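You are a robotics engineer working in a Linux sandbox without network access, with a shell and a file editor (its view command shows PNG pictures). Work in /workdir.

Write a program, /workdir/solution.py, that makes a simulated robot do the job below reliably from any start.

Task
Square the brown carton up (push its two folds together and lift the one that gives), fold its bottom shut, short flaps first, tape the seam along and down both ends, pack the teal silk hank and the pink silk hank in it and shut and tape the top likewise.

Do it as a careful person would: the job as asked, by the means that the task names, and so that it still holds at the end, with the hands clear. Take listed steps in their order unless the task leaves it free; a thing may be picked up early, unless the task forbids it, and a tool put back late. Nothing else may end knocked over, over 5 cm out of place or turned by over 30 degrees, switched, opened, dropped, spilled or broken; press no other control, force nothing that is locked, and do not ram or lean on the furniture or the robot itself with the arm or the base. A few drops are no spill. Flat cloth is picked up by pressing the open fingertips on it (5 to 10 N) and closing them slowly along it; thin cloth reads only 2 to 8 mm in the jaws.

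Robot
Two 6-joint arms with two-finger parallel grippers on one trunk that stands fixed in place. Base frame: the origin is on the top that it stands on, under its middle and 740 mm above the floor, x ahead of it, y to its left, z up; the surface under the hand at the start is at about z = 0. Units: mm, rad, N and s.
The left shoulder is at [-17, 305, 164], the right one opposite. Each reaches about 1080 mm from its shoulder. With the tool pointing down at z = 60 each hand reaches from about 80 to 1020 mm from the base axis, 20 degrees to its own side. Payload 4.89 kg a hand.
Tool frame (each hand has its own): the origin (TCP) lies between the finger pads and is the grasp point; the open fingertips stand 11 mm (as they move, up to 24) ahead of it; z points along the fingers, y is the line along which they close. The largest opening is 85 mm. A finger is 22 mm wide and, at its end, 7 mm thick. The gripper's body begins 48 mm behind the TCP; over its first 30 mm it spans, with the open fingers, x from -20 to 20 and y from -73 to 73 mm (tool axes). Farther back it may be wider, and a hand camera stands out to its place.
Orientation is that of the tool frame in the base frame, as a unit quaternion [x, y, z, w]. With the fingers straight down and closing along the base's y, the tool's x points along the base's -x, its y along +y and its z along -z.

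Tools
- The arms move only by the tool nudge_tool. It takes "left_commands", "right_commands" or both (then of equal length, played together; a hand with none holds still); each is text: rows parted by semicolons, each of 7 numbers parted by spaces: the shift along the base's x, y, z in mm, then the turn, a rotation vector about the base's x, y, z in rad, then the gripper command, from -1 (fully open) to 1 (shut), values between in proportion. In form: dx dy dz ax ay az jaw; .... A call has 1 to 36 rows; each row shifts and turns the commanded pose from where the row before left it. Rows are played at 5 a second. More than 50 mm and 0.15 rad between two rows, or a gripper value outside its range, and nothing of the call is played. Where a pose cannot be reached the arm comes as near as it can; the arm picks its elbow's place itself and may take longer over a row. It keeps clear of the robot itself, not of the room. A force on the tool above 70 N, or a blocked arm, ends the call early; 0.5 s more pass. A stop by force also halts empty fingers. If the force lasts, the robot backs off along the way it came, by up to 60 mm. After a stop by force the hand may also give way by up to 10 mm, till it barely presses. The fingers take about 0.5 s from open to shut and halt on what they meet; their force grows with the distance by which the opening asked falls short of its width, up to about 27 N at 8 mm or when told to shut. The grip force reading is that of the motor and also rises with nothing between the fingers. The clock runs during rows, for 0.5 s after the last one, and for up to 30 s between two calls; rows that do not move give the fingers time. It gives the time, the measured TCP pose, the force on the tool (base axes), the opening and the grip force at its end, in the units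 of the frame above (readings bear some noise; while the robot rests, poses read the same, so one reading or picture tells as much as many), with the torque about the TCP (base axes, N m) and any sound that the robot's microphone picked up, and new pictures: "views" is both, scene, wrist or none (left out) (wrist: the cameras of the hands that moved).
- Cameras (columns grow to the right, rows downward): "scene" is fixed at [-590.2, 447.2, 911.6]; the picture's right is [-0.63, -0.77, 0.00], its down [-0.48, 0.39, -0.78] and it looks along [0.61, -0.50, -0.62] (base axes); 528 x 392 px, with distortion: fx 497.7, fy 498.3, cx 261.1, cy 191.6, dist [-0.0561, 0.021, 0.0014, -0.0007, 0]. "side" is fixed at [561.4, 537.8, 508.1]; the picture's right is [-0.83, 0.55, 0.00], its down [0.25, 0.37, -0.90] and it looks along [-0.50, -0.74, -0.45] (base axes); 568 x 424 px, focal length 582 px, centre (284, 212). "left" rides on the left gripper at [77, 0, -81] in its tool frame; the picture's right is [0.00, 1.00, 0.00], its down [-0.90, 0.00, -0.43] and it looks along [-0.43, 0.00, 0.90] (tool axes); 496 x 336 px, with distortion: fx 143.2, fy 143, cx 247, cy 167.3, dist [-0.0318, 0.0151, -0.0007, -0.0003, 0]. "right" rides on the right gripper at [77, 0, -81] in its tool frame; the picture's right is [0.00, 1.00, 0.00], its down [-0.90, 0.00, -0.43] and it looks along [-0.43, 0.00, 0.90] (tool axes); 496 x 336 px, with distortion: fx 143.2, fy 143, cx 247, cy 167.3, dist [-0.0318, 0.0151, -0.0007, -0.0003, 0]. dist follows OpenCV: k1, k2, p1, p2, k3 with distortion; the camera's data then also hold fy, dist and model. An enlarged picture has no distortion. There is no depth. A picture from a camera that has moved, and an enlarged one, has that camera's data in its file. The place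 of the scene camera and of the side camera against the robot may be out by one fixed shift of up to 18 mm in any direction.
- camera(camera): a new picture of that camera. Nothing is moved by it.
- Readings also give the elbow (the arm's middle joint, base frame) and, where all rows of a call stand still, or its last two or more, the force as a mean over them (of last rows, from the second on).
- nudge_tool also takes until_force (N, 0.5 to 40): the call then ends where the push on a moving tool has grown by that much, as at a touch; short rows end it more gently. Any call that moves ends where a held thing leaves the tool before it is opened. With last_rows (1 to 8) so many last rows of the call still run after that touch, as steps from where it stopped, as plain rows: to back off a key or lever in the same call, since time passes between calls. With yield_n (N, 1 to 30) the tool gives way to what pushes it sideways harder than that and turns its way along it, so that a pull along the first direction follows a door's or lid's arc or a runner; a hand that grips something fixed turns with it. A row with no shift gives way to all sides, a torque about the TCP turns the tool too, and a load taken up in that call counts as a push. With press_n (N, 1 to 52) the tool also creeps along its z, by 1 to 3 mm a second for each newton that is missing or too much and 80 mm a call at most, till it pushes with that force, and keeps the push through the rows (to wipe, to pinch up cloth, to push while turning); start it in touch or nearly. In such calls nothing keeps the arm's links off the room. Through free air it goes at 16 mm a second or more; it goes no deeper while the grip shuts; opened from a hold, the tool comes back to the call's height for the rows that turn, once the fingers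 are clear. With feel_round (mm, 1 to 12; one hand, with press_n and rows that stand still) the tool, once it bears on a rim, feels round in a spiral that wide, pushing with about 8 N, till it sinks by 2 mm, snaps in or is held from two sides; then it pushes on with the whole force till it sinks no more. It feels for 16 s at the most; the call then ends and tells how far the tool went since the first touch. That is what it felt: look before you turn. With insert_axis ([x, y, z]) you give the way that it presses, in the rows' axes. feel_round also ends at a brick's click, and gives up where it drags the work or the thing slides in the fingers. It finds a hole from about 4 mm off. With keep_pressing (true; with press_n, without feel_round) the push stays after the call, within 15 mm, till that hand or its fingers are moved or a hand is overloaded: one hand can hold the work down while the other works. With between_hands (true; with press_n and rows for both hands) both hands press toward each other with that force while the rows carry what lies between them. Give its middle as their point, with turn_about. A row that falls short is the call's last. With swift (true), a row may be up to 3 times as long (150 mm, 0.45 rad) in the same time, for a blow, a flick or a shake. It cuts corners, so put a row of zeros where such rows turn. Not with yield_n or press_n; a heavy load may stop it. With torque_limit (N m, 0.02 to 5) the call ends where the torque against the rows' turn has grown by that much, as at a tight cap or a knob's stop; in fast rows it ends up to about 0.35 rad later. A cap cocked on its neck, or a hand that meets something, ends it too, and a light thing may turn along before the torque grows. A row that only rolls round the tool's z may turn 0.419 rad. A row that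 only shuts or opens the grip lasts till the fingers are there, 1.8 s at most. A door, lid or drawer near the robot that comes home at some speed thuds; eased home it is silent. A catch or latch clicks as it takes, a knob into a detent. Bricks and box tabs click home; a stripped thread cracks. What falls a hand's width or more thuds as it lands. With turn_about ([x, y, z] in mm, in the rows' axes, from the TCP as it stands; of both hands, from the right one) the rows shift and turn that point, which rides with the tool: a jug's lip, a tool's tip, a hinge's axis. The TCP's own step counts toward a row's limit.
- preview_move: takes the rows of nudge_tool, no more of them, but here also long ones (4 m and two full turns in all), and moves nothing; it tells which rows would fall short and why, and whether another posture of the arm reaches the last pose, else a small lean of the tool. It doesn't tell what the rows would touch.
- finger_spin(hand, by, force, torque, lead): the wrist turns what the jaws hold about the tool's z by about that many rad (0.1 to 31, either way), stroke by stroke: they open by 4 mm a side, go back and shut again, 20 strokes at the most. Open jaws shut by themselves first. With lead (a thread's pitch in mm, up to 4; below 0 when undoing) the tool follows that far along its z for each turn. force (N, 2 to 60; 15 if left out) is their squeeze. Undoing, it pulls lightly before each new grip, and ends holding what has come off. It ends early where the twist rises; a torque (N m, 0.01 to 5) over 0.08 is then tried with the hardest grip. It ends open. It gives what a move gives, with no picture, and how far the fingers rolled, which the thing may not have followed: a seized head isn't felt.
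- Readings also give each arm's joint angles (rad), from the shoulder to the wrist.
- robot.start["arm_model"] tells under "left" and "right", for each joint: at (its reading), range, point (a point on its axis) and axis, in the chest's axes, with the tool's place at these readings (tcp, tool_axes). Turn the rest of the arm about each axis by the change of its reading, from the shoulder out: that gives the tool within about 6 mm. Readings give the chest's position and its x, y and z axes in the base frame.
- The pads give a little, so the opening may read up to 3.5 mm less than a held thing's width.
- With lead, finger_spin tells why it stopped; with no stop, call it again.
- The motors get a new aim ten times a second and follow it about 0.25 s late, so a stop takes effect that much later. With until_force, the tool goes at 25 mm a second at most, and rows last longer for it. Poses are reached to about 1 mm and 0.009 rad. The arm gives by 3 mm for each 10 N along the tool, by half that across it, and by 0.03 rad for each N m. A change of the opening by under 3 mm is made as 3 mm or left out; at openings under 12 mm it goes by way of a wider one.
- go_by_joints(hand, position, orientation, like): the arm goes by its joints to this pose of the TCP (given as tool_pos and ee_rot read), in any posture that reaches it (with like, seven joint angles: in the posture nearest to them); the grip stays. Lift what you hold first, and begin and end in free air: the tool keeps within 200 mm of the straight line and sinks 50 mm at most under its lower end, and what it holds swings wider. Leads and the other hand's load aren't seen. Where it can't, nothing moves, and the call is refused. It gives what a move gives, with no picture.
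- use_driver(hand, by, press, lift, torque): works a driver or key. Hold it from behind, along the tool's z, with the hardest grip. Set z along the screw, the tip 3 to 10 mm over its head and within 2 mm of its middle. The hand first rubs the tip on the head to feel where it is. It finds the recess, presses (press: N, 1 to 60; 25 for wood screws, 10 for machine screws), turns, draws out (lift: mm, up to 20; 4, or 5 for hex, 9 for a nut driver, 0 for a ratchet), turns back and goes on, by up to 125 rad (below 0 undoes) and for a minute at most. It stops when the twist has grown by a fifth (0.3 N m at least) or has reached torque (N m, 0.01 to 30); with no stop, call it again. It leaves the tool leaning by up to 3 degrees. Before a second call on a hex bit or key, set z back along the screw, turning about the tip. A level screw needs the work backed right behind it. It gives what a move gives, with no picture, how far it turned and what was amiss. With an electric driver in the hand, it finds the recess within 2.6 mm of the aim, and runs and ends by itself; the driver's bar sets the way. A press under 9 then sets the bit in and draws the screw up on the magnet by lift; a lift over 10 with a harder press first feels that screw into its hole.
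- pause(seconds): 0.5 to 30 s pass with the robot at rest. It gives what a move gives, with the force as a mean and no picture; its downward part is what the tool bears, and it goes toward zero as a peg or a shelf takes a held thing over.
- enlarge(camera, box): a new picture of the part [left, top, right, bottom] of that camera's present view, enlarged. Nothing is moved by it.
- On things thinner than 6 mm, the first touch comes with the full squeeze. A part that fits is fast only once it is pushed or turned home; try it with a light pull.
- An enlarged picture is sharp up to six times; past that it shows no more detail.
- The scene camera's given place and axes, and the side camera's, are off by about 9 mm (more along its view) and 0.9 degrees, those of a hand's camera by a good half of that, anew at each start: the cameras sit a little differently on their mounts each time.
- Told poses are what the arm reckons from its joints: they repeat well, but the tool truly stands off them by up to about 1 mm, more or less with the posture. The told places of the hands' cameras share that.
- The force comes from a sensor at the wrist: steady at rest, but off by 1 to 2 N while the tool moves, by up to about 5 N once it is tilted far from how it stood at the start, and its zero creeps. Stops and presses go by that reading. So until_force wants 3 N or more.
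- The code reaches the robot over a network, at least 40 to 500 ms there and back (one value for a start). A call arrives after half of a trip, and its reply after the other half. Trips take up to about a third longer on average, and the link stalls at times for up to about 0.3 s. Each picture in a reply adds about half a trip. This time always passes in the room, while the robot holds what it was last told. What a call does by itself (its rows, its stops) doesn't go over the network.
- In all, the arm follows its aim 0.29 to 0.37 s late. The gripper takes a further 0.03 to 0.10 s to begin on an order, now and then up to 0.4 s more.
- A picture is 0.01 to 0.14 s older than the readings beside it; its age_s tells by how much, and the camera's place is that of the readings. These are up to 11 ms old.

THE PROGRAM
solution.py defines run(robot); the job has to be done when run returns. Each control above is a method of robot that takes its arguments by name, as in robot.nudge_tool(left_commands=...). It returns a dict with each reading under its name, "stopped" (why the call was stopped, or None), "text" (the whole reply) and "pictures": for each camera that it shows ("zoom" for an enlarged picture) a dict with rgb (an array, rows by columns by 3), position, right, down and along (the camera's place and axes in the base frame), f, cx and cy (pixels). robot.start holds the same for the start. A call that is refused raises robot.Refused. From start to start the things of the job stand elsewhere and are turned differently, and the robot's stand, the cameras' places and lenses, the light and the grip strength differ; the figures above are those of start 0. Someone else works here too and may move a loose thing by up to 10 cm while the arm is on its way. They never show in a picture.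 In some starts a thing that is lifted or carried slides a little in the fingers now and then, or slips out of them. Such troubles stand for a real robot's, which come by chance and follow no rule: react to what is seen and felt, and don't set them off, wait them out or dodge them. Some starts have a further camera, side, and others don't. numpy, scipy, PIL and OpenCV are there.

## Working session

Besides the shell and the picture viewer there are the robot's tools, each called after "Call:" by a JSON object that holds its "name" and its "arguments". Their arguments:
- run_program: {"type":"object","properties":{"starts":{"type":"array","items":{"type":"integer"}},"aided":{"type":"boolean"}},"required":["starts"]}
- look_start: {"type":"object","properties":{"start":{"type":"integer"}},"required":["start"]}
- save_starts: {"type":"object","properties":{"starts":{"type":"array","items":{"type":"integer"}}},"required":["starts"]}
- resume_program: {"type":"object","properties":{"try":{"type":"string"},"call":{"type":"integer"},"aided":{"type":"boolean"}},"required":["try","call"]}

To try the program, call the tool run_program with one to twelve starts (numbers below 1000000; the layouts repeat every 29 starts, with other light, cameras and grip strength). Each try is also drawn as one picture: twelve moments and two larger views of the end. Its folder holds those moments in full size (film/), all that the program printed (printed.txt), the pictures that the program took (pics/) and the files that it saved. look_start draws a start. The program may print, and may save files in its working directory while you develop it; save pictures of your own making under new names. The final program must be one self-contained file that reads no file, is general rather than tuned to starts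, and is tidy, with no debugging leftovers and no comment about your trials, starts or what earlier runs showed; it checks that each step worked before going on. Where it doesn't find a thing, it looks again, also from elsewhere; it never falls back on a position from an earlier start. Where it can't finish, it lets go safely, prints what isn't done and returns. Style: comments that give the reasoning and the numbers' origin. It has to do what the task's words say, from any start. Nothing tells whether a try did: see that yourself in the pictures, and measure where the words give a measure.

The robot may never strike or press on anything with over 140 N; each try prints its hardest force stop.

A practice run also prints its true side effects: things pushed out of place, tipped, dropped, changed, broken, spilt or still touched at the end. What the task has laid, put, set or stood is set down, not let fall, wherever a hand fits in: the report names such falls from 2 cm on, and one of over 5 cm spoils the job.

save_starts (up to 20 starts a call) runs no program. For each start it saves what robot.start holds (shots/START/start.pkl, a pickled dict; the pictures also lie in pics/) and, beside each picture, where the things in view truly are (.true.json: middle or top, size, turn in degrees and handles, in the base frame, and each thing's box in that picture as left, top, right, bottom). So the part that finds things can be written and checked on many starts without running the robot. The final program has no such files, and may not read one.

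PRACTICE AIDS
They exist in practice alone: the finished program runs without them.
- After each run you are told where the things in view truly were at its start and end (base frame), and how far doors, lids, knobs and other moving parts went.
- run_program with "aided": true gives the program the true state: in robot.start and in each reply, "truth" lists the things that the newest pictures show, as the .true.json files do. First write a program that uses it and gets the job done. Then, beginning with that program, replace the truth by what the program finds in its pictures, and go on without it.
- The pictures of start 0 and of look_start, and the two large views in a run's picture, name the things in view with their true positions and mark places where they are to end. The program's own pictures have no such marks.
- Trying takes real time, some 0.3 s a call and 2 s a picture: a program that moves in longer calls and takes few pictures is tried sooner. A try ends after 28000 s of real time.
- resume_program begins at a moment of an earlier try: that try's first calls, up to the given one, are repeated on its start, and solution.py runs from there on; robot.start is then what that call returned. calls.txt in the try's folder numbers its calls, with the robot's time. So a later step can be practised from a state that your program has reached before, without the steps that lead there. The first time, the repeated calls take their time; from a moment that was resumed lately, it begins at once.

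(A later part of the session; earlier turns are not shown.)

```bash
cd /workdir/src && cat p2_cam.py p3_see.py
```

```text
# ----------------------------------------------------------------------------------------------
# The hand cameras
# ----------------------------------------------------------------------------------------------

# Where a camera is meant to sit in its tool's frame, and its right, down and viewing axes.
CAMERA_AT = vec(77, 0, -81)
CAMERA_AXES = np.column_stack([Y, unit(vec(-0.9, 0, -0.43)), unit(vec(-0.43, 0, 0.9))])


class View:
    """A picture without lens distortion, and the place of the camera that took it."""

    def __init__(self, picture, hand, pose):
        self.hand, self.pose = hand, pose
        self.focal = vec(picture["f"], picture.get("fy", picture["f"]))
        self.centre = vec(picture["cx"], picture["cy"]) - 0.5  # OpenCV counts from a pixel's middle
        self.rgb = np.ascontiguousarray(picture["rgb"])
        self.size = self.rgb.shape[1::-1]
        if picture.get("dist") is not None:
            K = np.array([[self.focal[0], 0, self.centre[0]], [0, self.focal[1], self.centre[1]], [0, 0, 1]])
            maps = cv2.initUndistortRectifyMap(K, np.array(picture["dist"], float), None, K, self.size, cv2.CV_32F)
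            self.rgb = cv2.remap(self.rgb, *maps, cv2.INTER_CUBIC, borderMode=cv2.BORDER_REPLICATE)
        self.told_eye = np.array(picture["position"], float)
        self.told_axes = np.column_stack([picture[name] for name in ("right", "down", "along")])
        self.correct(np.zeros(6))

    def correct(self, mount):
        """Allows for a camera that is shifted (mm) and turned (degrees) on its mount."""
        self.eye = self.told_eye + self.told_axes @ mount[:3]
        self.axes = self.told_axes @ Rotation.from_rotvec(np.radians(mount[3:])).as_matrix()

    @property
    def pixels(self):
        return np.dstack(np.meshgrid(*map(range, self.size)))

    def project(self, points):
        local = (np.asarray(points) - self.eye) @ self.axes
        return self.centre + self.focal * local[..., :2] / np.maximum(local[..., 2:], 5.0)

    def rays(self, pixels):
        flat = (np.asarray(pixels, float) - self.centre) / self.focal
        rays = flat @ self.axes[:, :2].T + self.axes[:, 2]
        return rays / np.linalg.norm(rays, axis=-1, keepdims=True)

    def at_height(self, pixels, z):
        rays = self.rays(pixels)
        return self.eye + rays * (z - self.eye[2]) / np.minimum(rays[..., 2:], -1e-3)


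def matched_corners(views):
    """Pairs of views, with the pixels at which both show the same details."""
    sift = cv2.SIFT_create(contrastThreshold=0.015)
    found = []
    for view in views:
        grey = cv2.createCLAHE(2.0, (4, 4)).apply(cv2.cvtColor(view.rgb, cv2.COLOR_RGB2GRAY))
        keys, marks = sift.detectAndCompute(grey, None)
        found.append((view, np.array([key.pt for key in keys]) - 0.25, marks))
    pairs = []
    for i, (a, pixels_a, marks_a) in enumerate(found):
        for b, pixels_b, marks_b in found[:i]:
            good = [(best.queryIdx, best.trainIdx) for best, second in cv2.BFMatcher().knnMatch(marks_a, marks_b, k=2)
                    if best.distance < 0.8 * second.distance]
            if good:
                in_a, in_b = np.transpose(good)
                pairs.append((a, pixels_a[in_a], b, pixels_b[in_b]))
    return pairs


def ray_misses(a, pixels_a, b, pixels_b):
    """By how many pixels two views' rays to the same details miss each other, and how far off they meet."""
    rays_a, rays_b, base = a.rays(pixels_a), b.rays(pixels_b), b.eye - a.eye
    plane_a, plane_b, cross = np.cross(base, rays_a), np.cross(base, rays_b), np.cross(rays_a, rays_b)
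    miss = cross @ base / np.sqrt((plane_a ** 2).sum(1) + (plane_b ** 2).sum(1))
    depth = np.minimum((plane_a * cross).sum(1), (plane_b * cross).sum(1)) / ((cross ** 2).sum(1) + 1e-12)
    return miss * a.focal[0], depth


def camera_mounts(views):
    """How each hand camera really sits on its mount (stated: about 5 mm and 0.5 degrees off, more
    along its view). Only with the right mounts do all views' rays to one detail meet."""
    pairs = matched_corners(views)
    spread, mounts = np.tile([4, 4, 8, 0.5, 0.5, 0.5], 2), np.zeros(12)

    def misses(mounts, pairs):
        for view in views:
            view.correct(mounts.reshape(2, 6)[HANDS.index(view.hand)])
        return [ray_misses(*pair) for pair in pairs]

    for gate, noise in ((8, 1.0), (2, 0.4), (1, 0.2)):  # pixels; wrong matches are weeded out by stages
        kept = []
        for (a, in_a, b, in_b), (miss, depth) in zip(pairs, misses(mounts, pairs)):
            good = (abs(miss) < gate) & (depth > 170)  # anything nearer is the hand itself
            if good.sum() >= 4:
                kept.append((a, in_a[good], b, in_b[good]))
        if len(kept) < len(views):
            raise Trouble("the hand cameras show too little to be measured in")
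        mounts = least_squares(lambda m: np.concatenate([miss for miss, _ in misses(m, kept)] + [0.1 * m / spread]),
                               mounts, loss="cauchy", f_scale=noise, x_scale=spread).x
    misses(mounts, [])
    return dict(zip(HANDS, mounts.reshape(2, 6)))


# ----------------------------------------------------------------------------------------------
# Finding things: a model of convex parts is moved until its outline lies on the thing's outline
# ----------------------------------------------------------------------------------------------

def ramp(value, low, high):
    return np.clip((value - low) / (high - low), 0, 1)


def hues(view):
    """Red over green and green over blue, as shares, so that shade does not change them."""
    r, g, b = np.moveaxis(cv2.GaussianBlur(view.rgb.astype(np.float32), (0, 0), 0.7), 2, 0)
    return (r - g) / (r + g + 10), (g - b) / (g + b + 10)


# Each of these gives 1 for a thing's colour and 0 for others. Red over green is about -0.17 for
# the table, 0.02 for paper, 0.13 for card, 0.5 for the gun's red and the pink hank and -0.7 for
# the teal one; green over blue is 0.1 for the table, 0.2 for card and 0.5 for the tape.
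def card_colour(red, yellow):
    return ramp(red, -0.04, 0.06)


def paper_colour(red, yellow):
    return ramp(red, -0.09, -0.02)


def gun_colour(red, yellow):
    vivid = np.maximum(ramp(red, 0.2, 0.3), ramp(yellow, 0.3, 0.4))
    return ramp(red, -0.02, 0.1) * ramp(yellow, -0.15, -0.05) * (0.45 + 0.55 * vivid)  # in glare, tape is as pale as card


def handle_colour(red, yellow):
    return ramp(red - yellow, 0.05, 0.18) * ramp(yellow, -0.06, 0)


def teal_colour(red, yellow):
    return ramp(-red, 0.2, 0.4) * ramp(-yellow, -0.15, -0.08)


def pink_colour(red, yellow):
    return ramp(red, 0.1, 0.3) * ramp(-yellow, -0.04, 0.1)


def outlines(view, parts):
    """For each convex part, its corners in the picture and the order of those on its outline."""
    corners = [view.project(part) for part in parts]
    return [(c, cv2.convexHull(c.astype(np.float32), returnPoints=False)[:, 0]) for c in corners]


def silhouette(view, parts, shrink=1):
    mask = np.zeros((view.size[1] // shrink, view.size[0] // shrink), np.uint8)
    for corners, order in outlines(view, parts):
        points = np.clip((corners[order] + 0.5) / shrink - 0.5, -1e4, 1e4)
        cv2.fillConvexPoly(mask, np.round(points * 8).astype(np.int32), 1, shift=3)
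    return mask


def hidden_by(view, rods):
    """The pixels that the arms cover."""
    mask = np.zeros(view.size[::-1], np.uint8)
    ring = np.array([heading(yaw)[0] for yaw in range(0, 360, 30)])
    for point, radius in zip(*rod_points(rods, 9)):
        offset = point - view.eye
        if offset @ view.axes[:, 2] > 0 and norm(offset) > 1.3 * radius + 5:
            radius = (radius + 3) / np.sqrt(1 - ((radius + 3) / norm(offset)) ** 2)
            disc = view.project(point + radius * ring @ frame(offset, view.axes[:, 0] + 0.01).T)
            cv2.fillConvexPoly(mask, cv2.convexHull(np.clip(disc, -1e4, 1e4).astype(np.int32)), 1)
    # The camera's own gripper is too near for that. Its links and palm lie within 78 of the
    # tool's axis and over 24 behind the TCP, in a plane 20 toward the camera.
    eye, rays = (view.eye - view.pose.p) @ view.pose.R, view.rays(view.pixels) @ view.pose.R
    crossing = eye + rays * (20 - eye[0]) / np.minimum(rays[..., :1], -1e-3)
    return (mask > 0) | (crossing[..., 2] < -24) & (abs(crossing[..., 1]) < 78)


def behind(carton, points, eye):
    """Which points the standing carton's walls hide from the eye."""
    rise = np.maximum(top_of(carton) - points[:, 2:], 0) / (eye[2] - points[:, 2:])
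    rays = points + np.linspace(0, 1, 20)[:, None, None] * np.minimum(rise, 1) * (eye - points)
    inside = (abs((rays - carton.place.c) @ np.transpose(carton.place.axes)) < (HALF_LENGTH, HALF_WIDTH)).all(2)
    return inside.any(0) & ~inside.all(0)


class Sight:
    """What one view says about one thing: 1 where it shows the thing's colour, -1 where it shows
    another, and 0 where it cannot tell because an arm is in the way or the background looks alike."""

    def __init__(self, view, colour, lookalikes=(), carton=None):
        self.view, self.carton = view, carton
        ground = view.at_height(view.pixels, 0)[..., :2]
        backed = ((ground > TABLE_MIN + 8) & (ground < TABLE_MAX - 8)).all(2)
        if colour not in (card_colour, paper_colour):  # vivid things stand out from the wall, too
            backed |= ground[..., 0] > TABLE_MAX[0] - 9
        self.known = backed & ~view.hidden & (silhouette(view, lookalikes) == 0)
        self.score = ((2 * colour(*hues(view)) - 1) * self.known).astype(np.float32)
        width, height = view.size[0] // 2, view.size[1] // 2
        self.coarse = cv2.resize(self.score[:2 * height, :2 * width], (width, height), interpolation=cv2.INTER_AREA)

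    def edges(self, parts, reach):
        """Points on the model's outline, as (corner, next corner, share between them), their outward
        normals, and how many pixels out the thing's edge lies (nan if there is none in reach)."""
        spots, normals, first, everything = [], [], 0, []
        for corners, order in outlines(self.view, parts):
            for i, j in zip(order, np.roll(order, -1)):
                span = corners[j] - corners[i]
                count = min(int(norm(span) / 5 + 0.7), 150)
                spots += [(first + i, first + j, (k + 0.5) / count) for k in range(count)]
                normals += [vec(span[1], -span[0]) / (norm(span) + 1e-9)] * count
            first += len(corners)
            everything.append(corners)
        spots, normals = np.reshape(spots, (-1, 3)), np.reshape(normals, (-1, 2))
        points = on_outline(np.vstack(everything), spots)
        keep = ((sample(silhouette(self.view, parts), points + 2.5 * normals) < 0.3)
                & (sample(self.known, points + 3 * normals) > 0.9) & (sample(self.known, points - 3 * normals) > 0.9))
        if self.carton:
            keep &= ~behind(self.carton, on_outline(np.vstack(parts), spots), self.view.eye)
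        spots, normals, points = spots[keep], normals[keep], points[keep]
        steps = np.arange(-reach, reach + 0.1, 0.25)
        rise = 0
        for gap in (0.7, 2.0):
            inner, outer = (sample(self.score, points[:, None] + (steps + side)[:, None] * normals[:, None])
                            for side in (-gap, gap))
            rise = rise + (inner - outer) * (outer != 0) * (inner != 0)
        best = np.argmax(rise - 0.5 * abs(steps) / reach, axis=1)
        return spots, normals, np.where(rise[np.arange(len(best)), best] > 1.0, steps[best], np.nan)

    def vote(self, points):
        return sample(self.score, self.view.project(points))


def on_outline(corners, spots):
    i, j, share = spots[:, 0].astype(int), spots[:, 1].astype(int), spots[:, 2:]
    return corners[i] * (1 - share) + corners[j] * share


def sample(image, pixels):
    return map_coordinates(image, [pixels[..., 1], pixels[..., 0]], float, order=1)


def coverage(sights, parts):
    return sum(float((silhouette(sight.view, parts, 2) * sight.coarse).sum()) for sight in sights)


def settle(sights, model, numbers, steps):
    """Shifts and turns the model by ever smaller steps for as long as it covers more of the colour."""
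    best = coverage(sights, model(numbers))
    for step in steps:
        moved = True
        while moved:
            moved = False
            for change in np.vstack([np.eye(3), -np.eye(3)]) * step * vec(1, 1, 0.5):
                trial = np.r_[numbers[:3] + change, numbers[3:]]
                score = coverage(sights, model(trial))
                if score > best:
                    best, numbers, moved = score, trial, True
    return best, numbers


Fit = namedtuple("Fit", "numbers share snug doubt merit")


def fit_outline(sights, model, numbers, spread):
    """Gauss-Newton on the outline. numbers are x, y, yaw and then the model's own, which are known
    beforehand within spread. Tells what share of the outline lies within 6 mm of an edge and what
    share snugly on one, the doubt left in the place (mm, a degree counting as two), and a merit by
    which rival fits are compared."""
    before, trust = numbers, np.r_[1e-5, 1e-5, 1e-5, 4 / np.square(spread)]
    for reach in (16, 10, 7, 5, 4, 3, 3):
        parts = model(numbers)
        shapes = [np.vstack(parts)] + [np.vstack(model(numbers + 0.1 * change)) for change in np.eye(len(numbers))]
        normal, pull = np.diag(trust), trust * (before - numbers)
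        for sight in sights:
            spots, normals, offset = sight.edges(parts, reach)
            seen = np.isfinite(offset)
            out = np.array([(on_outline(sight.view.project(shape), spots) * normals).sum(1) for shape in shapes])
            slope = (out[1:] - out[0])[:, seen] / 0.1
            weighted = slope / (1 + (offset[seen] * 4 / reach) ** 2)
            normal, pull = normal + weighted @ slope.T, pull + weighted @ offset[seen]
        numbers = numbers + np.linalg.solve(normal, pull)
    parts = model(numbers)
    offsets = np.concatenate([sight.edges(parts, max(3, 6 * sight.view.focal[0] / norm(parts[0].mean(0) - sight.view.eye)))[2]
                              for sight in sights])
    share, snug = (count.sum() / max(len(offsets), 12) for count in (np.isfinite(offsets), abs(offsets) < 2))
    doubt = norm(np.sqrt(np.diag(np.linalg.inv(normal))[:3]) * vec(1, 1, 2))
    return Fit(numbers, share, snug, doubt, coverage(sights, parts) * (1 + snug))


def over_table(heights):
    """A grid of points over the whole table."""
    return np.stack(np.meshgrid(*[np.arange(low, high, 8.0) for low, high in zip(TABLE_MIN, TABLE_MAX)], heights), axis=-1)


def likely_spots(sights, height, size):
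    """The three spots of the table over which the views agree best on seeing the colour."""
    points = over_table([height])[:, :, 0]
    votes = np.array([sight.vote(points) for sight in sights])
    votes = cv2.GaussianBlur(np.maximum(votes.sum(0), 0) / np.maximum((votes != 0).sum(0), 1), (0, 0), size / 24)
    spots = []
    for _ in range(3):
        spots.append(points.reshape(-1, 3)[votes.argmax()])
        votes[np.linalg.norm(points - spots[-1], axis=2) < size] = -1
    return spots


# ---- The things' models, about their own middle on the table

HALF_LENGTH, HALF_WIDTH, WALL, BOARD, FLAP = 114, 79, 91, 4, 76  # the carton, from outside


def block(x, y, z):
    return np.array([(a, b, c) for a in x for b in y for c in z], float)


def prism(corners, low, high):
    return np.array([(x, y, z) for x, y in corners for z in (low, high)], float)


def drum(radius, low, high):
    return prism([radius * heading(yaw)[0][:2] for yaw in range(0, 360, 15)], low, high)


def leaflet_parts():
    """A sheet on a card of 428 x 306 that leans back by 30 degrees."""
    return [block((-214, 214), (0, 3), (0, 306)) @ turn(X, -30.3).T + vec(0, -98.5, 1)]


def hank_parts(height):
    return [np.array([(s * x, 27 * k * cos(a), height + 23 * k * sin(a)) for s in (-1, 1)
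                      for x, k in ((42, 1), (56, 0.8), (65, 0.4)) for a in range(0, 360, 30)])]


def gun_axes(yaw, pitch=0, roll=0):
    """x points toward the nose, and z out of the roll's hub."""
    return about(2, np.radians(yaw)) @ about(1, np.radians(pitch)) @ about(0, np.radians(roll))


# From the roll's middle. The steel plate mirrors whatever is round it, so it is no part of the outline.
HANDLE = vec(-123.5, -26, 0)
GUN_PARTS = [drum(53.8, -23, 25),
             HANDLE + np.vstack([block((-65.5, 65.5), (-y, y), (-z, z)) for y, z in ((11, 11), (5, 17))])]
HUBS = [drum(36, 25, 25), drum(36, -23, -23)]
PLATE = prism(((-75, 16), (32, 16), (110, -55), (103, -66), (-75, -42)), -29, -27)
NOSE = prism(((48, 25), (93, -66), (104, -72), (116, -59)), -23, 25)  # the tape on its way to the roller


def gun_parts(height=29, pitch=0, roll=0):
    """The roll of tape and the handle, about the roll's middle."""
    return [part @ gun_axes(0, pitch, roll).T + height * Z for part in GUN_PARTS]


def flat_parts():
    """The flat carton, about the middle of the wall that lies underneath."""
    return [np.vstack([block((-108, 261), (-121, 121), (1, 9)), block((40,), (-121, 121), (12,))])]


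def tube_parts(angle):
    """The opened carton on its side, with the end walls at this angle."""
    corners = block((-HALF_LENGTH, HALF_LENGTH), (-121.5, 121.5), (-HALF_WIDTH, HALF_WIDTH))
    return [corners @ np.array([X, Y, (cos(angle), 0, sin(angle))]) + HALF_WIDTH * sin(angle) * Z]


def box_parts(top, angle=90, long_left=90, long_right=90, short_near=90, short_far=90):
    """The standing carton with the flaps at its upper end folded in by these angles."""
    parts = [block((-HALF_LENGTH, HALF_LENGTH), (-HALF_WIDTH, HALF_WIDTH), (0, top - 3))]
    for inward, hinge, half, fold in ((-Y, vec(0, 77, top - 2), 108, long_left), (Y, vec(0, -77, top - 2), 108, long_right),
                                      (X, vec(-112, 0, top - 6), 73, short_near), (-X, vec(112, 0, top - 6), 73, short_far)):
        axes = np.array([sin(fold) * inward + cos(fold) * Z, (inward[1], inward[0], 0), sin(fold) * Z - cos(fold) * inward])
        parts.append(hinge + block((0, FLAP), (-half, half), (-2, 2)) @ axes)
    return [part @ np.array([X, (cos(angle), sin(angle), 0), Z]) for part in parts]


def on_end_parts():
    """The carton standing on an end wall, its open flaps toward +x."""
    return [block((-47.5, 121.5), (-HALF_WIDTH, HALF_WIDTH), (0, 2 * HALF_LENGTH))]


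# own: the model's own numbers and spread: how well they are known; period: the turn that leaves its outline the same.
Model = namedtuple("Model", "parts colour own spread period", defaults=((), (), 180))
Thing = namedtuple("Thing", "place model own")


def placed(model):
    return lambda numbers: [part @ about(2, np.radians(numbers[2])).T + level(numbers) for part in model.parts(*numbers[3:])]


def parts_of(thing):
    return placed(thing.model)(np.r_[thing.place.c[:2], thing.place.yaw, thing.own])


def top_of(thing):
    return np.vstack(parts_of(thing))[:, 2].max()


def locate(sights, model, guess, anywhere=True):
    """The best fit of the model: at the guess if it fits there, else near it, else anywhere."""
    shape, numbers = placed(model), np.r_[guess.c[:2], guess.yaw, model.own]
    if model is FALLEN_GUN:
        return fit_outline(sights, shape, fallen_gun(sights), model.spread)
    fits = []
    for steps in ((), (40, 20, 10, 5)):
        fits.append(fit_outline(sights, shape, settle(sights, shape, numbers, steps)[1], model.spread))
        if not anywhere or fits[-1].snug > 0.85 and fits[-1].doubt < 3:
            return fits[-1]
    corners = np.vstack(model.parts(*model.own))
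    starts = [np.r_[spot[:2], guess.yaw + yaw, model.own]
              for spot in likely_spots(sights, corners[:, 2].mean(), np.ptp(corners[:, 1]))
              for yaw in np.arange(10, model.period, 20) - model.period / 2]
    starts.sort(key=lambda numbers: -coverage(sights, shape(numbers)))
    settled = sorted((settle(sights, shape, numbers, (32, 16, 8, 4)) for numbers in starts[:5]), key=lambda s: -s[0])
    fits += [fit_outline(sights, shape, numbers, model.spread) for _, numbers in settled[:2]]
    return max(fits, key=lambda fit: fit.merit)


def fallen_gun(sights):
    """A fallen gun may lie any way up, and its outline alone does not tell its two sides apart.
    So lines that are red in most views are tried as its handle, with the roll all round either
    end, and the gun is painted into the views and moved until the colours agree best."""
    reds = [Sight(sight.view, handle_colour) for sight in sights]
    layers = [(sight.view, red.coarse, np.minimum(sight.coarse, -red.coarse), np.minimum(-sight.coarse, 0))
              for sight, red in zip(sights, reds)]
    walls = ConvexHull(parts_of(sights[0].carton)[0]).equations

    def likeness(middle, axes):
        parts = roll, handle, hub, back_hub, plate, nose = [middle + (part - HANDLE) @ axes.T
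                                                            for part in (*GUN_PARTS, *HUBS, PLATE, NOSE)]
        corners = np.vstack(parts)  # none of them can lie under the table or in the carton
        total = 100 * min(0, corners[:, 2].min() + 6, (corners @ walls[:, :3].T + walls[:, 3]).max(1).min() + 6)
        for view, red, orange, steel in layers:
            coats = [(handle, red), (nose, np.maximum(orange, -0.3)), (roll, orange)]
            from_hub = (view.eye - middle) @ axes[:, 2] > 0
            painted = np.zeros_like(red)
            for part, colour in [(plate, steel), *coats, (hub, red)] if from_hub else [*coats, (back_hub, red), (plate, steel)]:
                cv2.copyTo(colour, silhouette(view, [part], 2), painted)
            total += painted.sum() * (900 / view.focal[0]) ** 2 / len(layers)  # about mm^2
        return total

    def refined(pose):
        best = likeness(*pose)
        for step in (20, 10, 5, 2.5):
            moved = True
            while moved:
                moved = False
                for axis, pivot in product((X, Y, Z, -X, -Y, -Z), (None, 0 * X, -HANDLE)):
                    middle, axes = pose
                    turned = axes if pivot is None else axes @ turn(axis, step if axis[0] else step / 2)
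                    trial = middle + (step * axis if pivot is None else (axes - turned) @ pivot), turned
                    score = likeness(*trial)
                    if score > best:
                        best, pose, moved = score, trial, True
        return best, pose

    def votes(points):
        return sum(np.maximum(red.vote(points), 0) for red in reds)

    points = over_table(np.arange(12, 300, 12.0)).reshape(-1, 3)
    points = points[np.argsort(-votes(points))[:500]]
    poses, yaws = [], range(0, 360, 8)
    for pitch in range(0, 81, 10):
        lines = np.array([np.outer(range(-48, 49, 12), gun_axes(yaw, pitch)[:, 0]) for yaw in yaws])
        spot, way = divmod(votes(points[:, None, None] + lines).sum(2).argmax(), len(yaws))
        poses += [(points[spot], gun_axes(yaws[way], pitch + end, roll)) for end in (0, 180) for roll in range(0, 360, 30)]
    poses.sort(key=lambda pose: -likeness(*pose))
    middle, axes = max(map(refined, poses[:8]), key=lambda entry: entry[0])[1]
    (x, y, height), (yaw, pitch, roll) = middle - axes @ HANDLE, Rotation.from_matrix(axes).as_euler("ZYX", degrees=True)
    return vec(x, y, yaw, height, pitch, roll)


def standing(top, long, short):
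    return Model(lambda *own: box_parts(top, *own), card_colour, (90, long, long, short, short), (3, 8, 8, 8, 8))


LEAFLET = Model(leaflet_parts, paper_colour)
GUN = Model(gun_parts, gun_colour, period=360)
FALLEN_GUN = GUN._replace(own=(29, 0, 0), spread=(5, 3, 5))
HANKS = {"teal hank": Model(hank_parts, teal_colour, (27,), (8,)), "pink hank": Model(hank_parts, pink_colour, (27,), (8,))}
FLAT = Model(flat_parts, card_colour)
TUBE = Model(tube_parts, card_colour, (81,), (6,))
ON_END = Model(on_end_parts, card_colour)

# One end of the standing carton: its height once shut, and its shapes on the way there. A crease
# keeps about 0.6 of what it was bent beyond 13 degrees, which gives the angles that flaps rest at.
End = namedtuple("End", "top open short_in long_in shut")
BOTTOM, TOP = [End(top, *(standing(top, *folds) for folds in ((splay, 0), (splay, 88), (46, 88), (90, 90))))
               for top, splay in ((169, 0), (95, -33))]
UPRIGHT = standing(TOP.top, 0, 0)


# ---- The gun in the hand

# The gun's own axes: x toward the nose, z along the roller (up, as it lies), from the roller's middle.
ROLL = vec(-104.2, 59.2, 0)
RING = ROLL + 26 * Z + 36.5 * np.array([heading(yaw)[0] for yaw in range(0, 360, 4)])  # the roll's black core
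GUN_GRIP = vec(-200, 33.3, 2, 38)  # the TCP on the handle, and the fingers' lean toward the nose


def dark_lines(view):
    red = cv2.GaussianBlur(np.log(view.rgb[..., 0] + np.float32(8)), (0, 0), 0.6)
    return np.minimum(cv2.morphologyEx(red, cv2.MORPH_BLACKHAT, np.ones((7, 7), np.uint8)), 0.8)


def grip_on_gun(view):
    """Where the fingers hold the gun now, as in GUN_GRIP. Between the flat pads it can slide two
    ways and pivot; all three show in the ellipse that the roll's black core makes in the picture."""
    lines = dark_lines(view)

    def lightness(grip, image):
        return -sample(image, view.project(view.pose.p + (RING - grip[:3]) @ leaning(X, grip[3], X) @ view.pose.R.T)).mean()

    blurred = [cv2.GaussianBlur(lines, (0, 0), size) for size in (3, 1.5, 0.7)]
    starts = [GUN_GRIP + (along, 0, up, pivot) for along in range(-24, 25, 8) for up in range(-16, 17, 8)
              for pivot in range(-24, 25, 4)]
    fits = []
    for grip in sorted(starts, key=lambda grip: lightness(grip, blurred[0]))[:3]:
        for image in blurred:
            fit = minimize(lightness, grip, image, "Nelder-Mead", tol=0.02, bounds=GUN_GRIP[:, None] + np.outer((35, 8, 25, 30), (-1, 1)),
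                           options={"initial_simplex": grip + np.vstack([np.zeros(4), 2 * np.eye(4)])})
            grip = fit.x
        fits.append(fit)
    best = min(fits, key=lambda fit: fit.fun)
    if best.fun > -0.15:
        raise Trouble("the gun sits badly in the fingers")
    return best.x


# ---- Laid tape

def taped_share(view, start, stop, across):
    """What share of a line on the carton has tape on it and 10 mm to either side. Tape is more
    vivid than the card beside it, in the light as in the shade."""
    line = np.linspace(start, stop, 16)[:, None]
    vivid = cv2.GaussianBlur(sum(hues(view)), (0, 0), 1.5)
    left, right, beside = (np.median(sample(vivid, view.project(line + np.outer(offsets, across))), axis=1)
                           for offsets in (range(4, 15), range(-14, -3), (*range(-60, -44), *range(45, 61))))
    print('     vivid', (np.minimum(left, right) - beside).round(2).tolist()[::3])
    return np.mean(np.minimum(left, right) - beside > 0.05)
```

```bash
cd /workdir/src && for f in dev.py dev2.py drop.py dry.py mk dr drall show plan.py ed.py; do echo "=== $f"; cat $f; done; ls /workdir /workdir/runs 2>/dev/null | tail -40
```

```text
=== dev.py


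# ================= DEV ONLY =================
import json as _json, pickle as _pickle, traceback as _tb, sys as _sys
from PIL import Image as _Image
np.set_printoptions(suppress=True, precision=1, linewidth=200)
DRY=False; STATE=None; STOP=99; LOG=[]
def log(*a): LOG.append(' '.join(map(str,a)))
def say(*a): log(*a); print(*a)
def caller():
    return '/'.join('%s:%d'%(f.name,f.lineno) for f in _tb.extract_stack() if f.name in vars(Job) and f.name!='complete')[-40:]
class Spy:
    def __init__(s,r):
        s._r=r; s.start=dict(r.start); s.Refused=r.Refused; s.n=0; s.T={}; s.read={}; s.calls=0; s.tag=''; s.fresh={}; s.note(r.start)
        s.start['pictures']={h:{'rgb':np.zeros((336,496,3)),'f':143} for h in HANDS}|(s.start.get('pictures') or {})
    def note(s,o):
        if o.get('truth'): s.fresh={t['name']:t for t in o['truth']}; s.T.update(s.fresh)
        if 'left_tool_pos' in o: s.read={k:v for k,v in o.items() if k.startswith(('left_','right_')) or k=='t'}
    def __getattr__(s,name):
        f=getattr(s._r,name)
        def g(**k):
            o=f(**k); s.note(o); s.calls+=1
            if name in('camera','enlarge') and not DRY:
                p=list(o['pictures'].values())[0]; nm='v%03d_%s_%s'%(s.calls,k['camera'][0],s.tag)
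                _Image.fromarray(p['rgb']).save(nm+'.png',compress_level=1)
                _json.dump({a:b for a,b in p.items() if a!='rgb'}|{'truth':o.get('truth'),'read':s.read,'hand':k['camera'],'call':s.calls},open(nm+'.json','w'),default=lambda o:o.tolist())
            if name=='nudge_tool':
                ex=[l[:110] for l in o['text'].split('\n') if not l.startswith(('t:','left_','right_','chest','stopped','hardest','stops so','left joints','right joints'))]
                stop=(o['stopped'] or '')[11:75].replace('the held thing left the tool; the command','LEFT')
                log('#%d %.1f'%(s.calls,o['t']),caller(),*['%s%s w%.0f'%(h[0],np.array(o[h+'_wrist_force']),o[h+'_gripper_width']) for h in HANDS if h+'_commands' in k],stop,*ex)
                ex=[l for l in ex if re.sub('heard: |rip|snap|, ','',l)]
                if ex or stop and 'as was asked' not in o['stopped'] and 'LEFT' not in stop: print('    >>#%d'%s.calls,caller(),stop,ex)
            return o
        return g
def flaps(T=None):
    return ' '.join('%s=%d'%(''.join(w[0] for w in n[13:].split()).replace('f','F',n.startswith('brown carton front')),round(t['now'])) for n,t in sorted((T or SPY.T).items()) if 'now' in t and abs(t['now'])>1.5 and abs(t['now']-90)>1.5 and n[13:] not in('back wall','right wall'))
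def snap(name,centre,radius,cam='scene'):
    if DRY: return
    SPY.tag='scene'; c=SPY.camera(camera=cam)['pictures'][cam]; d=np.asarray(centre,float)-c['position']; z=d@c['along']
    u=c['cx']+c['f']*(d@c['right'])/z; v=c['cy']+c['f']*(d@c['down'])/z; r=c['f']*radius/z; H,W=c['rgb'].shape[:2]
    SPY.tag=name; SPY.enlarge(camera=cam,box=[int(b) for b in(max(0,u-r*1.3),max(0,v-r),min(W,u+r*1.3),min(H,v+r))])
_play=Arms.play
_NAMES='foot sh up el fo w0 w1 w2 cam k f k f'.split()
def leafgap(r):
    if 'leaflet' not in JOB[0].things: return 99
    p=JOB[0].at('leaflet')
    e,t=p.axes; up=sin(31.5)*t+cos(31.5)*Z; P,rad=rod_points(r); q=abs((P-(p.c-94*t+155*up))@np.column_stack([up,e,np.cross(up,e)]))-vec(155,210,4)
    return (np.linalg.norm(np.maximum(q,0),axis=1)-rad).min()
JOB=[None]
def _checked(s,**k):
    rows=s.rows
    worst={}; cur=dict(s.told)
    for i,row in enumerate(rows):
        cur.update(row)
        if i%2 and i<len(rows)-1: continue
        Rd={}
        for h in HANDS:
            q=inverse(h,cur[h])
            if q is None: worst[h+'ik']=(-1,cur[h].p); continue
            r=Rd[h]=arm_rods(h,q,cur[h].w)
            if h not in row: continue
            for key,v in(('wall',(742-r[:,[0,3]].max(1)-r[:,6]).min()-5),('ward',(725-r[:,[1,4]].max(1)-r[:,6]).min()),('self',min(rod_gap(r[5:],r[:3]),rod_gap(r[7:],r[4:5]))),('post',rod_gap(r[2:],FIXTURES)),('leaf',99 if 'slide_leaflet' in str(_tb.extract_stack()) else leafgap(r)),('sing',np.degrees(q[4])),('table',(r[1:9][:,[2,5]].min(1)-r[1:9,6]).min())):
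                if v<10 and v<worst.get(h+key,(99,))[0]: worst[h+key]=(round(v),cur[h].p.round())
        if len(Rd)==2:
            g=rod_gap(Rd['left'][2:],Rd['right'][2:])
            if g<10 and g<worst.get('arms',(99,))[0]:
                worst['arms']=(round(g),min((rod_gap(Rd['left'][a:a+1],Rd['right'][b:b+1]),_NAMES[a],_NAMES[b]) for a in range(2,13) for b in range(2,13))[1:],i)
    if worst: print('    !!',[f.name for f in _tb.extract_stack()[-5:-2]],worst)
    return _play(s,**k)
_run=run
def main(robot): _run(robot)
def run(robot):
    global SPY,DRY
    DRY=type(robot).__name__=='Fake'
    if DRY: Arms.play=_checked
    SPY=Spy(robot)
    try: main(SPY); say('END %d %.0fs'%(SPY.calls,SPY.read['t']),flaps())
    except Exception as e: say('EXC',repr(e)[:200],[(f.name,f.lineno) for f in _tb.extract_tb(e.__traceback__)][3:],[f.line[:130] for f in _tb.extract_tb(e.__traceback__) if f.name not in('move','play','travel','rows','_checked')][-1])
    finally:
        if not DRY: _pickle.dump((SPY.read,SPY.T),open('last.pkl','wb')); _pickle.dump(FINDS,open('finds.pkl','wb'))
        open('log.txt','w').write('\n'.join(LOG)+'\n')
        print((' '*150+'\n')*22)
=== dev2.py
NAMES={'leaflet':'carton leaflet','gun':'red tape gun','teal hank':'teal silk hank','pink hank':'pink silk hank','carton':'brown carton inside'}
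MODELS={k:v for k,v in list(globals().items()) if isinstance(v,Model)}|HANKS|{n+'.'+f:getattr(e,f) for n,e in(('BOTTOM',BOTTOM),('TOP',TOP)) for f in End._fields[1:]}
def mname(m): return next(k for k,v in MODELS.items() if v.parts is m.parts and v.colour is m.colour and v.spread==m.spread)
def true_place(T,name,shape,old=None):
    t=T.get(NAMES[name])
    if shape=='ON_END':
        if not all('brown carton '+k in T for k in('back top flap','front top flap')): return None
        a,b=[vec(*T['brown carton '+k]['pivot']) for k in('back top flap','front top flap')]; yaw=yaw_of(a-b)-90
        return Place(level(a+b)/2-45.5*heading(yaw)[0],yaw)
    if t is None: return None
    c=level(t.get('centre',t.get('top'))); yaw=t['yaw']; e,n=heading(yaw)
    if name=='gun': c=c+36.8*e+9.2*n
    if name=='carton':
        a=[T[k]['now'] if 'back' not in k else 180-T[k]['now'] for k in('brown carton left wall','brown carton right wall','brown carton back wall') if k in T]
        a=a[0] if a else 90
        if shape in('FLAT','TUBE'): c=c+39.5*n
        if shape!='FLAT': c=c+75*cos(a)*e
    if old is not None and name!='gun': yaw=old.yaw+wrap(yaw-old.yaw,180)
    return Place(c,yaw)
def true_gun(t):
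    d=vec(*t['handles'][0])-t['centre']
    def res(n):
        A=gun_axes(*n); return np.r_[A@vec(-93.5,-17,0)-d,np.degrees(np.arccos(np.clip(A[2,2],-1,1)))-t['tilt'],0.5*wrap(yaw_of(A[:,0])-t['yaw']),min(0,6+t['centre'][2]+((np.vstack([NOSE,PLATE,*GUN_PARTS])+vec(36.8,9.2,0))@A[2]).min())]
    n=min((least_squares(res,vec(t['yaw'],p,r)) for r in(-150,-90,-20,20,90,150) for p in(-30,30)),key=lambda f:f.cost).x
    c=t['centre']+gun_axes(*n)@vec(36.8,9.2,0); return vec(c[0],c[1],n[0],c[2],n[1],wrap(n[2]))
def dump(j):
    return _pickle.dumps({k:v for k,v in vars(j).items() if k not in('robot','arms','things','home','missed_at')}|{'things':{n:(tuple(t.place),mname(t.model),t.own) for n,t in j.things.items()},'home':{n:tuple(p) for n,p in getattr(j,'home',{}).items()}})
def restore(j,b):
    d=_pickle.loads(b); vars(j).update(d); j.things={n:Thing(Place(*p),MODELS[m],o) for n,(p,m,o) in d['things'].items()}; j.home={n:Place(*p) for n,p in d['home'].items()}
_locate=locate; FITS=[]
def locate(*a):
    f=_locate(*a); FITS.append((f,a[1])); return f
def verdict(name,T):
    f,m=max(FITS,key=lambda e:e[0].merit); p=Place(level(f.numbers),f.numbers[2]); tp=true_place(T,name,mname(m),p)
    err=np.r_[(p.c-tp.c)[:2],wrap(p.yaw-tp.yaw)] if tp else np.zeros(3)
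    if mname(m)=='FALLEN_GUN' and tp:
        err=f.numbers-true_gun(T[NAMES[name]]); err[[2,4,5]]=wrap(err[[2,4,5]])
    return '%s %s err%s s%.2f/%.2f d%.1f %s'%(mname(m),f.numbers.round().astype(int).tolist(),err.round(1).tolist() if tp else '?',f.share,f.snug,f.doubt,flaps(T) if name=='carton' else ''),f,err
#HOOKS
FINDS=[]; _find=Job.find
def _f(s,name,views,models,anywhere=True):
    if DRY:
        t=s.things[name]
        return t if hasattr(s,'home') else t._replace(place=true_place(SPY.T,name,'FLAT') or Place(vec(200,-570,0),0))
    FITS.clear(); FINDS.append((name,[v.call for v in views],[(mname(m),m.own) for m in models],anywhere,dump(s))); r=_find(s,name,views,models,anywhere)
    T={}; [T.update(v.truth) for v in views]; text,f,err=verdict(name,T)
    (say if r is None or anywhere and (abs(err).max()>4 or f.share<.7) else log)('  %s#%d'%('look' if anywhere else 'near',SPY.calls),'' if r else 'NONE',text)
    return r
Job.find=_f
_view=Job.view
def _v(s,*a):
    f=_sys._getframe(1); SPY.tag=f.f_locals.get('name',f.f_code.co_name).split()[0]; v=_view(s,*a); v.call=SPY.calls; v.truth=SPY.fresh; return v
Job.view=_v
_cm=camera_mounts
camera_mounts=lambda v:_cm(v) if not DRY else {h:np.zeros(6) for h in HANDS}
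_gg=grip_on_gun
def grip_on_gun(v):
    if DRY: return GUN_GRIP
    g=_gg(v); (say if abs(g-GUN_GRIP).max()>3 else log)('  grip#%d'%SPY.calls,g); return g
_ts=taped_share
taped_share=lambda *a:1 if DRY else _ts(*a)
_complete=Job.complete; STEP=[0]
def _c(s,step,*a):
    JOB[0]=s; n=STEP[0]; STEP[0]+=1
    if STATE and n<STATE[0] or n>=STOP: return
    if STATE and n==STATE[0]: SPY.calls=STATE[1]; restore(s,STATE[2])
    def wrapped(*a):
        if not DRY: open('state_%d.txt'%SPY.calls,'w').write(repr((n,SPY.calls,dump(s))))
        try: return step(*a)
        except Trouble as t: say('  TROUBLE#%d'%SPY.calls,repr(t)[:120],[(f.name,f.lineno) for f in _tb.extract_tb(t.__traceback__) if f.name in vars(Job)]); raise
    say('%d:%s#%d'%(n,step.__name__,SPY.calls)); _complete(s,wrapped,*a)
Job.complete=_c
=== drop.py
_rng=np.random.default_rng(SEED); LEFT=[None]; COUNT=[0]
_p0=Arms.play
def _dp(s,**k):
    if LEFT[0] is not None and s.least_opening:
        h=list(s.least_opening)[0]
        if len(s.rows)>LEFT[0]:
            n=LEFT[0]; LEFT[0]=None; last=s.told[h]; rows=[]
            for i,row in enumerate(s.rows[:n+2]):
                last=row.get(h,last); rows.append({**row,h:last.open(DROPW) if i>=n else last})
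            s.rows=rows+rows[-1:]*2; s.least_opening.clear(); say('  DROP at',last.p.round())
            _p0(s); raise Dropped('test')
        LEFT[0]-=len(s.rows)
    return _p0(s,**k)
Arms.play=_dp
_print=print
def print(*a):
    if not str(a[0]).strip().startswith(('vivid','wall','taped','grip#')) and "Dropped('test')" not in str(a): _print(*a)
if WHAT=='gun':
    DROPW=45; _t0=Job.tape
    def _t(s,end):
        COUNT[0]+=1; LEFT[0]=int(_rng.integers(*RANGE[COUNT[0]%len(RANGE)])); say('--',COUNT[0],'row',LEFT[0],'#',SPY.calls)
        try: _t0(s,end)
        finally: LEFT[0]=None
    Job.tape=_t
    Job.is_taped=lambda s,end: COUNT[0]>=TIMES
    def _complete(s,step,*a):
        bad=0
        for _ in range(60):
            try:
                if step(*a): return
            except (Trouble,s.robot.Refused) as t:
                s.back_off(); bad=0 if isinstance(t,Dropped) else bad+1
                if bad==4: raise Trouble(t)
    _f1=Job.find
    def _f2(s,name,views,models,anywhere=True):
        r=_f1(s,name,views,models,anywhere)
        if models[0] is FALLEN_GUN and not DRY:
            T={}; [T.update(v.truth) for v in views]
            if 'red tape gun' in T:
                n=true_gun(T['red tape gun'])
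                if s.things['gun'].place.near(Place(level(n),n[2]),5,5): say('   true',n.round())
                if CHEAT: return Thing(Place(level(n),n[2]),FALLEN_GUN,n[3:])
        return r
    Job.find=_f2
=== dry.py
import pickle,sys,runpy,numpy as np,glob,json,os
from scipy.spatial.transform import Rotation as Rot
s=sys.argv[1]
os.makedirs('/tmp/dry',exist_ok=True); os.chdir('/tmp/dry')
G=runpy.run_path('/workdir/solution.py')
class Fake:
    Refused=ValueError
    def __init__(z):
        z.start=pickle.load(open(f'/workdir/shots/{s}/start.pkl','rb'))
        z.start['truth']=list({t['name']:t for f in glob.glob(f'/workdir/shots/{s}/pics/*.true.json') for t in json.load(open(f))['things']}.values())
        z.pics=z.start['pictures']; z.tr=z.start['truth']; z.s=dict(z.start)
        if len(sys.argv)>2:
            d=glob.glob(f'/workdir/runs/{sys.argv[2]}*')[0]; r,T=pickle.load(open(d+'/last.pkl','rb')); z.s.update(r); z.tr=z.s['truth']=list(T.values()); z.start=z.s
        z.s['text']='t:'; z.s['stopped']=None
    def nudge_tool(z,**k):
        z.s=dict(z.s)
        for h in('left','right'):
            n=0
            rows=list(filter(None,k.get(h+'_commands','').split(';')))
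            for r in rows[:(len(rows)+1)//2] if k.get('until_force',99)<10 else rows:
                m=3 if k.get('swift') else 1
                r=np.array(r.split(),float); assert np.linalg.norm(r[:3])<=50*m and np.linalg.norm(r[3:6])<=.15*m; n+=1
                z.s[h+'_tool_pos']=np.array(z.s[h+'_tool_pos'])+r[:3]; z.s[h+'_ee_rot']=(Rot.from_rotvec(r[3:6])*Rot.from_quat(z.s[h+'_ee_rot'])).as_quat(); z.s[h+'_gripper_width']=max(22,42.5*(1-r[6]))
            if n:
                N=n; q=G['inverse'](h,G['Pose'](z.s[h+'_tool_pos'],Rot.from_quat(z.s[h+'_ee_rot']).as_matrix(),0)); z.s[h+'_joint angles']=np.insert(q,2,0)
        z.s['t']+=N*.2+.8; z.s['stopped']='as was asked' if k.get('until_force',99)<10 else None
        return z.s
    def pause(z,**k): return z.s
    def camera(z,camera,**k): p=z.pics[camera]; return {'pictures':{camera:p,'zoom':p},'truth':z.tr}
    enlarge=camera
G['run'](Fake())
=== mk
#!/bin/bash
# ./mk [run state]
cd /workdir/src; cat p?_*.py dev.py dev2.py > ../solution.py
[ -n "$1" ] && echo "STATE=$(cat $(ls -d ../runs/$1* | head -1)/state_$2.txt)" >> ../solution.py
cat e.py >> ../solution.py; python3 -m py_compile ../solution.py
=== dr
#!/bin/bash
cd /workdir/src; timeout -s INT 90 python3 dry.py "$@" 2>&1| grep -v '^ *$' | cut -c1-220; echo dry done
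=== drall
#!/bin/bash
cd /workdir/src; seq 0 28 | OMP_NUM_THREADS=1 xargs -P2 -I{} sh -c "./dr {} | grep -vE '^[0-9]+:|taped|^END|dry done|square.*rightself.: .[4-9]' | sed \"s/^ */{} /; s/'//g; s/array//g; s/wrapped, //\" | head -6"
=== show
#!/bin/bash
cd /workdir; n=${1:-$(ls runs | sort -V | tail -1 | cut -c1-3)}
for d in runs/$n*; do echo "== $d"; grep -v '^ *$' $d/printed.txt | cut -c1-${W:-170} | sed -z -E 's/\n([0-9]+:[a-z<])/ \1/g; s/([0-9]+):[a-z_<>]+#/\1#/g'; done; date +%T
=== plan.py
import time
def _seal(s,end):
    rng=np.random.default_rng(end.top); n=0; s.things['carton']=Thing(BENCH,end.long_in,end.long_in.own); ok=0
    sol=[ConvexHull(p).equations for p in parts_of(s.things['carton'])+[block((522,720),(111,539),(0,60))]]
    while n<120:
        h,p,r=[(29,0,0),(29,-4,180),(54,-21,-90),(54,48,-90)][n%4]; x,y,yaw=rng.uniform(170,700),rng.uniform(-450,300),rng.uniform(-180,180)
        t=Thing(Place(vec(x,y,0),yaw),FALLEN_GUN,(h,p,r)); P=vec(x,y,h)+np.vstack([*GUN_PARTS,NOSE,PLATE])@gun_axes(yaw,p,r).T
        if P[:,0].max()>740 or min((P@f[:,:3].T+f[:,3]).max(1).min() for f in sol)<0 or np.linalg.norm((P-FOOT)[:,:2],axis=1).min()<70: continue
        n+=1; s.things['gun']=t; s.search=lambda *a:t; s.over(**REST); t0=time.time(); OUT.clear()
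        try: s.pick_gun_up(end); ok+=1
        except Trouble as e: OUT.append('FAIL %s %s'%(e,[f.line[:20] for f in _tb.extract_tb(e.__traceback__)][1]))
        if any('FAIL' in o or '!!' in o and ': (-' in o for o in OUT): _pr(vec(x,y,yaw,p,r).round(),'%.0fs'%(time.time()-t0),' '.join(OUT).replace("'",'').replace('  ',''))
    _pr('ok',ok); return True
OUT=[]; _pr=print
def print(*a):
    OUT.append(' '.join(map(str,a)))
    if a[0]=='EXC': _pr(*a)
Job.seal=_seal; STOP=5
=== ed.py
def ed(f,*prs):
    s=open('/workdir/src/'+f).read()
    for a,b in zip(prs[::2],prs[1::2]):
        assert s.count(a)==1,(s.count(a),a); s=s.replace(a,b)
    open('/workdir/src/'+f,'w').write(s)
def between(f,a,b,new):
    s=open('/workdir/src/'+f).read(); i=s.index(a); j=s.index(b,i+1) if b else len(s)
    open('/workdir/src/'+f,'w').write(s[:i]+new+s[j:])
043_start8
044_start8
045_start8
046_start8
047_start1
047_start2
047_start3
047_start4
047_start5
047_start8
048_start1
048_start2
048_start3
048_start4
048_start8
049_start2
049_start3
050_start19
050_start27
050_start3
050_start4
051_start4
052_start3
052_start4
053_start4
054_start4
055_start4
056_start4
057_start4
058_start4
059_start4
060_start4
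061_start11
061_start2
061_start4
061_start7
062_start2
063_start2
064_start2
065_start2
```

```bash
cd /workdir/src && W=190 ./show 065; ls /workdir/runs/065_start2 | head -20; ls /workdir/runs/065_start2/film; sed -n '/^#39[5-9]/,/^#410/p' /workdir/runs/065_start2/log.txt | cut -c1-200 | head -30; cat /workdir/mont.py; nproc; df -h /workdir | tail -1
```

```text
== runs/065_start2
4#164
-- 1 row 62 # 171
  TROUBLE#178 Dropped('the right hand lost what it held') [('seal', 1516), ('tape', 1561)]
   true [ 557. -254.  -62.   29.    0.    0.]
   style 386.68667512889874 (0, 0, 0, 0, 1) (-70, 0, 0)
   true [ 521. -492.  -70.   29.   -0.   -0.]
-- 2 row 7 # 247
  DROP at [ 578. -185.  262.]
  look#267  FALLEN_GUN [526, -233, -28, 29, 0, -4] err[0.8, -0.6, 0.2, -0.3, 0.3, -4.1] s0.96/0.94 d0.6 
   true [ 525. -232.  -28.   29.   -0.   -0.]
   style 386.0216283837002 (0, 0, 0, 0, 1) (-70, 0, 0)
   true [ 521. -493.  -70.   29.   -0.   -0.]
-- 3 row 68 # 340
  DROP at [205.   2. 318.]
  look#365  FALLEN_GUN [256, -107, 1, 30, -2, 176] err[1.7, -2.8, -0.6, 0.5, 1.4, -5.1] s0.69/0.69 d1.2 
  look#373  FALLEN_GUN [255, -105, 2, 34, -4, -184] err[1.1, -0.7, 0.2, 4.5, 0.0, -5.3] s0.66/0.65 d0.3 
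   true [ 254. -104.    2.   29.   -4. -179.]
   style 383.83927732046834 (2, 0, 18, 38, 1) (10, 25, -60)
  TROUBLE#377 Trouble('the fingers met something on their way to the gun') [('seal', 1512), ('pick_gun_up', 1664)]
  look#390  FALLEN_GUN [256, -105, 2, 32, -3, 177] err[1.7, -1.2, -0.2, 2.9, 0.7, -4.4] s0.68/0.68 d0.8 
   true [ 254. -104.    2.   29.   -4. -179.]
  look#398  FALLEN_GUN [255, -105, 2, 34, -4, 176] err[1.2, -0.9, 0.2, 4.3, 0.3, -5.2] s0.68/0.67 d0.3 
   true [ 254. -104.    2.   29.   -4. -179.]
   style 353.0966349555208 (2, 0, 18, 38, 1) (10, 25, -60)
    >>#404 seal:1512/pick_gun_up:1669  ['the right upper arm leant on something, up to 22 N']
  look#421  FALLEN_GUN [397, -509, -6, 54, -19, -95] err[3.0, -3.8, 0.3, 0.2, 1.2, -4.9] s0.91/0.74 d1.2 
   true [ 393. -505.   -6.   53.  -21.  -90.]
   style 250 (0, 0, 18, 0, 1) (-70, 0, 0)
    >>#432 seal:1512/pick_gun_up:1662  ["right hand out of reach, approached as far as the arm can: row 1 (row 1: the arm would meet the robot's body; "]
    >>#433 seal:1512/pick_gun_up:1663  ["right hand out of reach, approached as far as the arm can: row 1 (row 1: the arm would meet the robot's body; "]
   true [ 393. -505.   -6.   53.  -21.  -90.]
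   true [ 393. -505.   -6.   53.  -21.  -90.]
   style 250 (0, 0, 18, 0, 1) (-70, 0, 0)
    >>#457 seal:1512/pick_gun_up:1662  ["right hand out of reach, approached as far as the arm can: row 2 (row 2: the arm would meet the robot's body; "]
    >>#458 seal:1512/pick_gun_up:1663  ["right hand out of reach, approached as far as the arm can: row 1 (row 1: the arm would meet the robot's body; "]
   true [ 393. -505.   -6.   53.  -21.  -90.]
   true [ 393. -505.   -6.   53.  -21.  -90.]
   style 250 (0, 0, 18, 0, 1) (-70, 0, 0)
    >>#482 seal:1512/pick_gun_up:1662  ["right hand out of reach, approached as far as the arm can: row 2 (row 2: the arm would meet the robot's body; "]
    >>#483 seal:1512/pick_gun_up:1663  ["right hand out of reach, approached as far as the arm can: row 1 (row 1: the arm would meet the robot's body; "]
Could not tape the bottom: row 1 steps farther than a row can; nothing moved. Not done: tape the bottom, turn the carton over, pack the teal hank, pack the pink hank, fold the top shut, tape
END 486 1058s lw=87
08:06:26
calls.txt
film
film.png
finds.pkl
last.pkl
log.txt
pics
printed.txt
solution.py
state_164.txt
state_180.txt
state_208.txt
state_227.txt
state_240.txt
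state_256.txt
state_284.txt
state_303.txt
state_316.txt
state_333.txt
state_354.txt
00_351s.png
01_396s.png
02_443s.png
03_493s.png
04_547s.png
05_612s.png
06_647s.png
07_719s.png
08_803s.png
09_893s.png
10_997s.png
11_1058s.png
#395 850.7 seal:1512/pick_gun_up:1652 l[-0.5  0.3  0.8] w85 r[-0.7  0.1 -0.4] w85 
#397 853.6 seal:1512/pick_gun_up:1652 l[-0.3  0.7  0.4] w85 r[-0.9  0.1 -0.8] w85 
  look#398  FALLEN_GUN [255, -105, 2, 34, -4, 176] err[1.2, -0.9, 0.2, 4.3, 0.3, -5.2] s0.68/0.67 d0.3 
   true [ 254. -104.    2.   29.   -4. -179.]
#399 862.2 seal:1512/pick_gun_up:1658 l[0.1 0.2 0.5] w85 
#400 868.8 seal:1512/pick_gun_up:1662 r[-4.6 -1.3 -0.5] w50 
#401 871.9 seal:1512/pick_gun_up:1662 r[-5.  -1.3 -0.9] w50 
#402 875.1 seal:1512/pick_gun_up:1663 r[-9.  -4.2  8.4] w51 
#403 876.8 seal:1512/pick_gun_up:1665 r[-7.1  0.   8.6] w27 
#404 885.1 seal:1512/pick_gun_up:1669 r[-0.4 -0.9 -5.2] w22  the right upper arm leant on something, up to 22 N
#405 893.2 seal:1512/pick_gun_up:1669 r[-9.9 -3.3 -4.2] w22 
#406 894.3 seal:1512/pick_gun_up:1669 r[-9.4 -3.4 -3.6] w22 
#407 896.4 seal:1512/pick_gun_up:1670 r[-9.7 -2.8 -4.2] w22 
#408 898.0 seal:1512/pick_gun_up:1672 r[-10.2  -3.   -0.4] w55 
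#409 900.7 seal:1512/pick_gun_up:1673 r[-9.5 -3.2 -1.1] w55 
#410 906.5 seal:1512/pick_gun_up:1651 l[-0.2  0.4  0.4] w85 r[-5.4 -0.6 -1.7] w85 
import sys
from PIL import Image, ImageDraw
out=sys.argv[1]; fs=sys.argv[3:]; n=min(len(fs),int(sys.argv[2]))
ims=[Image.open(f).convert('RGB') for f in fs]
w=max(i.width for i in ims); h=max(i.height for i in ims)
W=Image.new('RGB',(w*n,h*((len(ims)+n-1)//n)))
for k,i in enumerate(ims):
    ImageDraw.Draw(i).text((3,3),fs[k].split('/')[-1],fill=(255,255,0))
    W.paste(i,(w*(k%n),h*(k//n)))
W.save(out)
2
/dev/vda        252G  2.8G   79G   4% /
```

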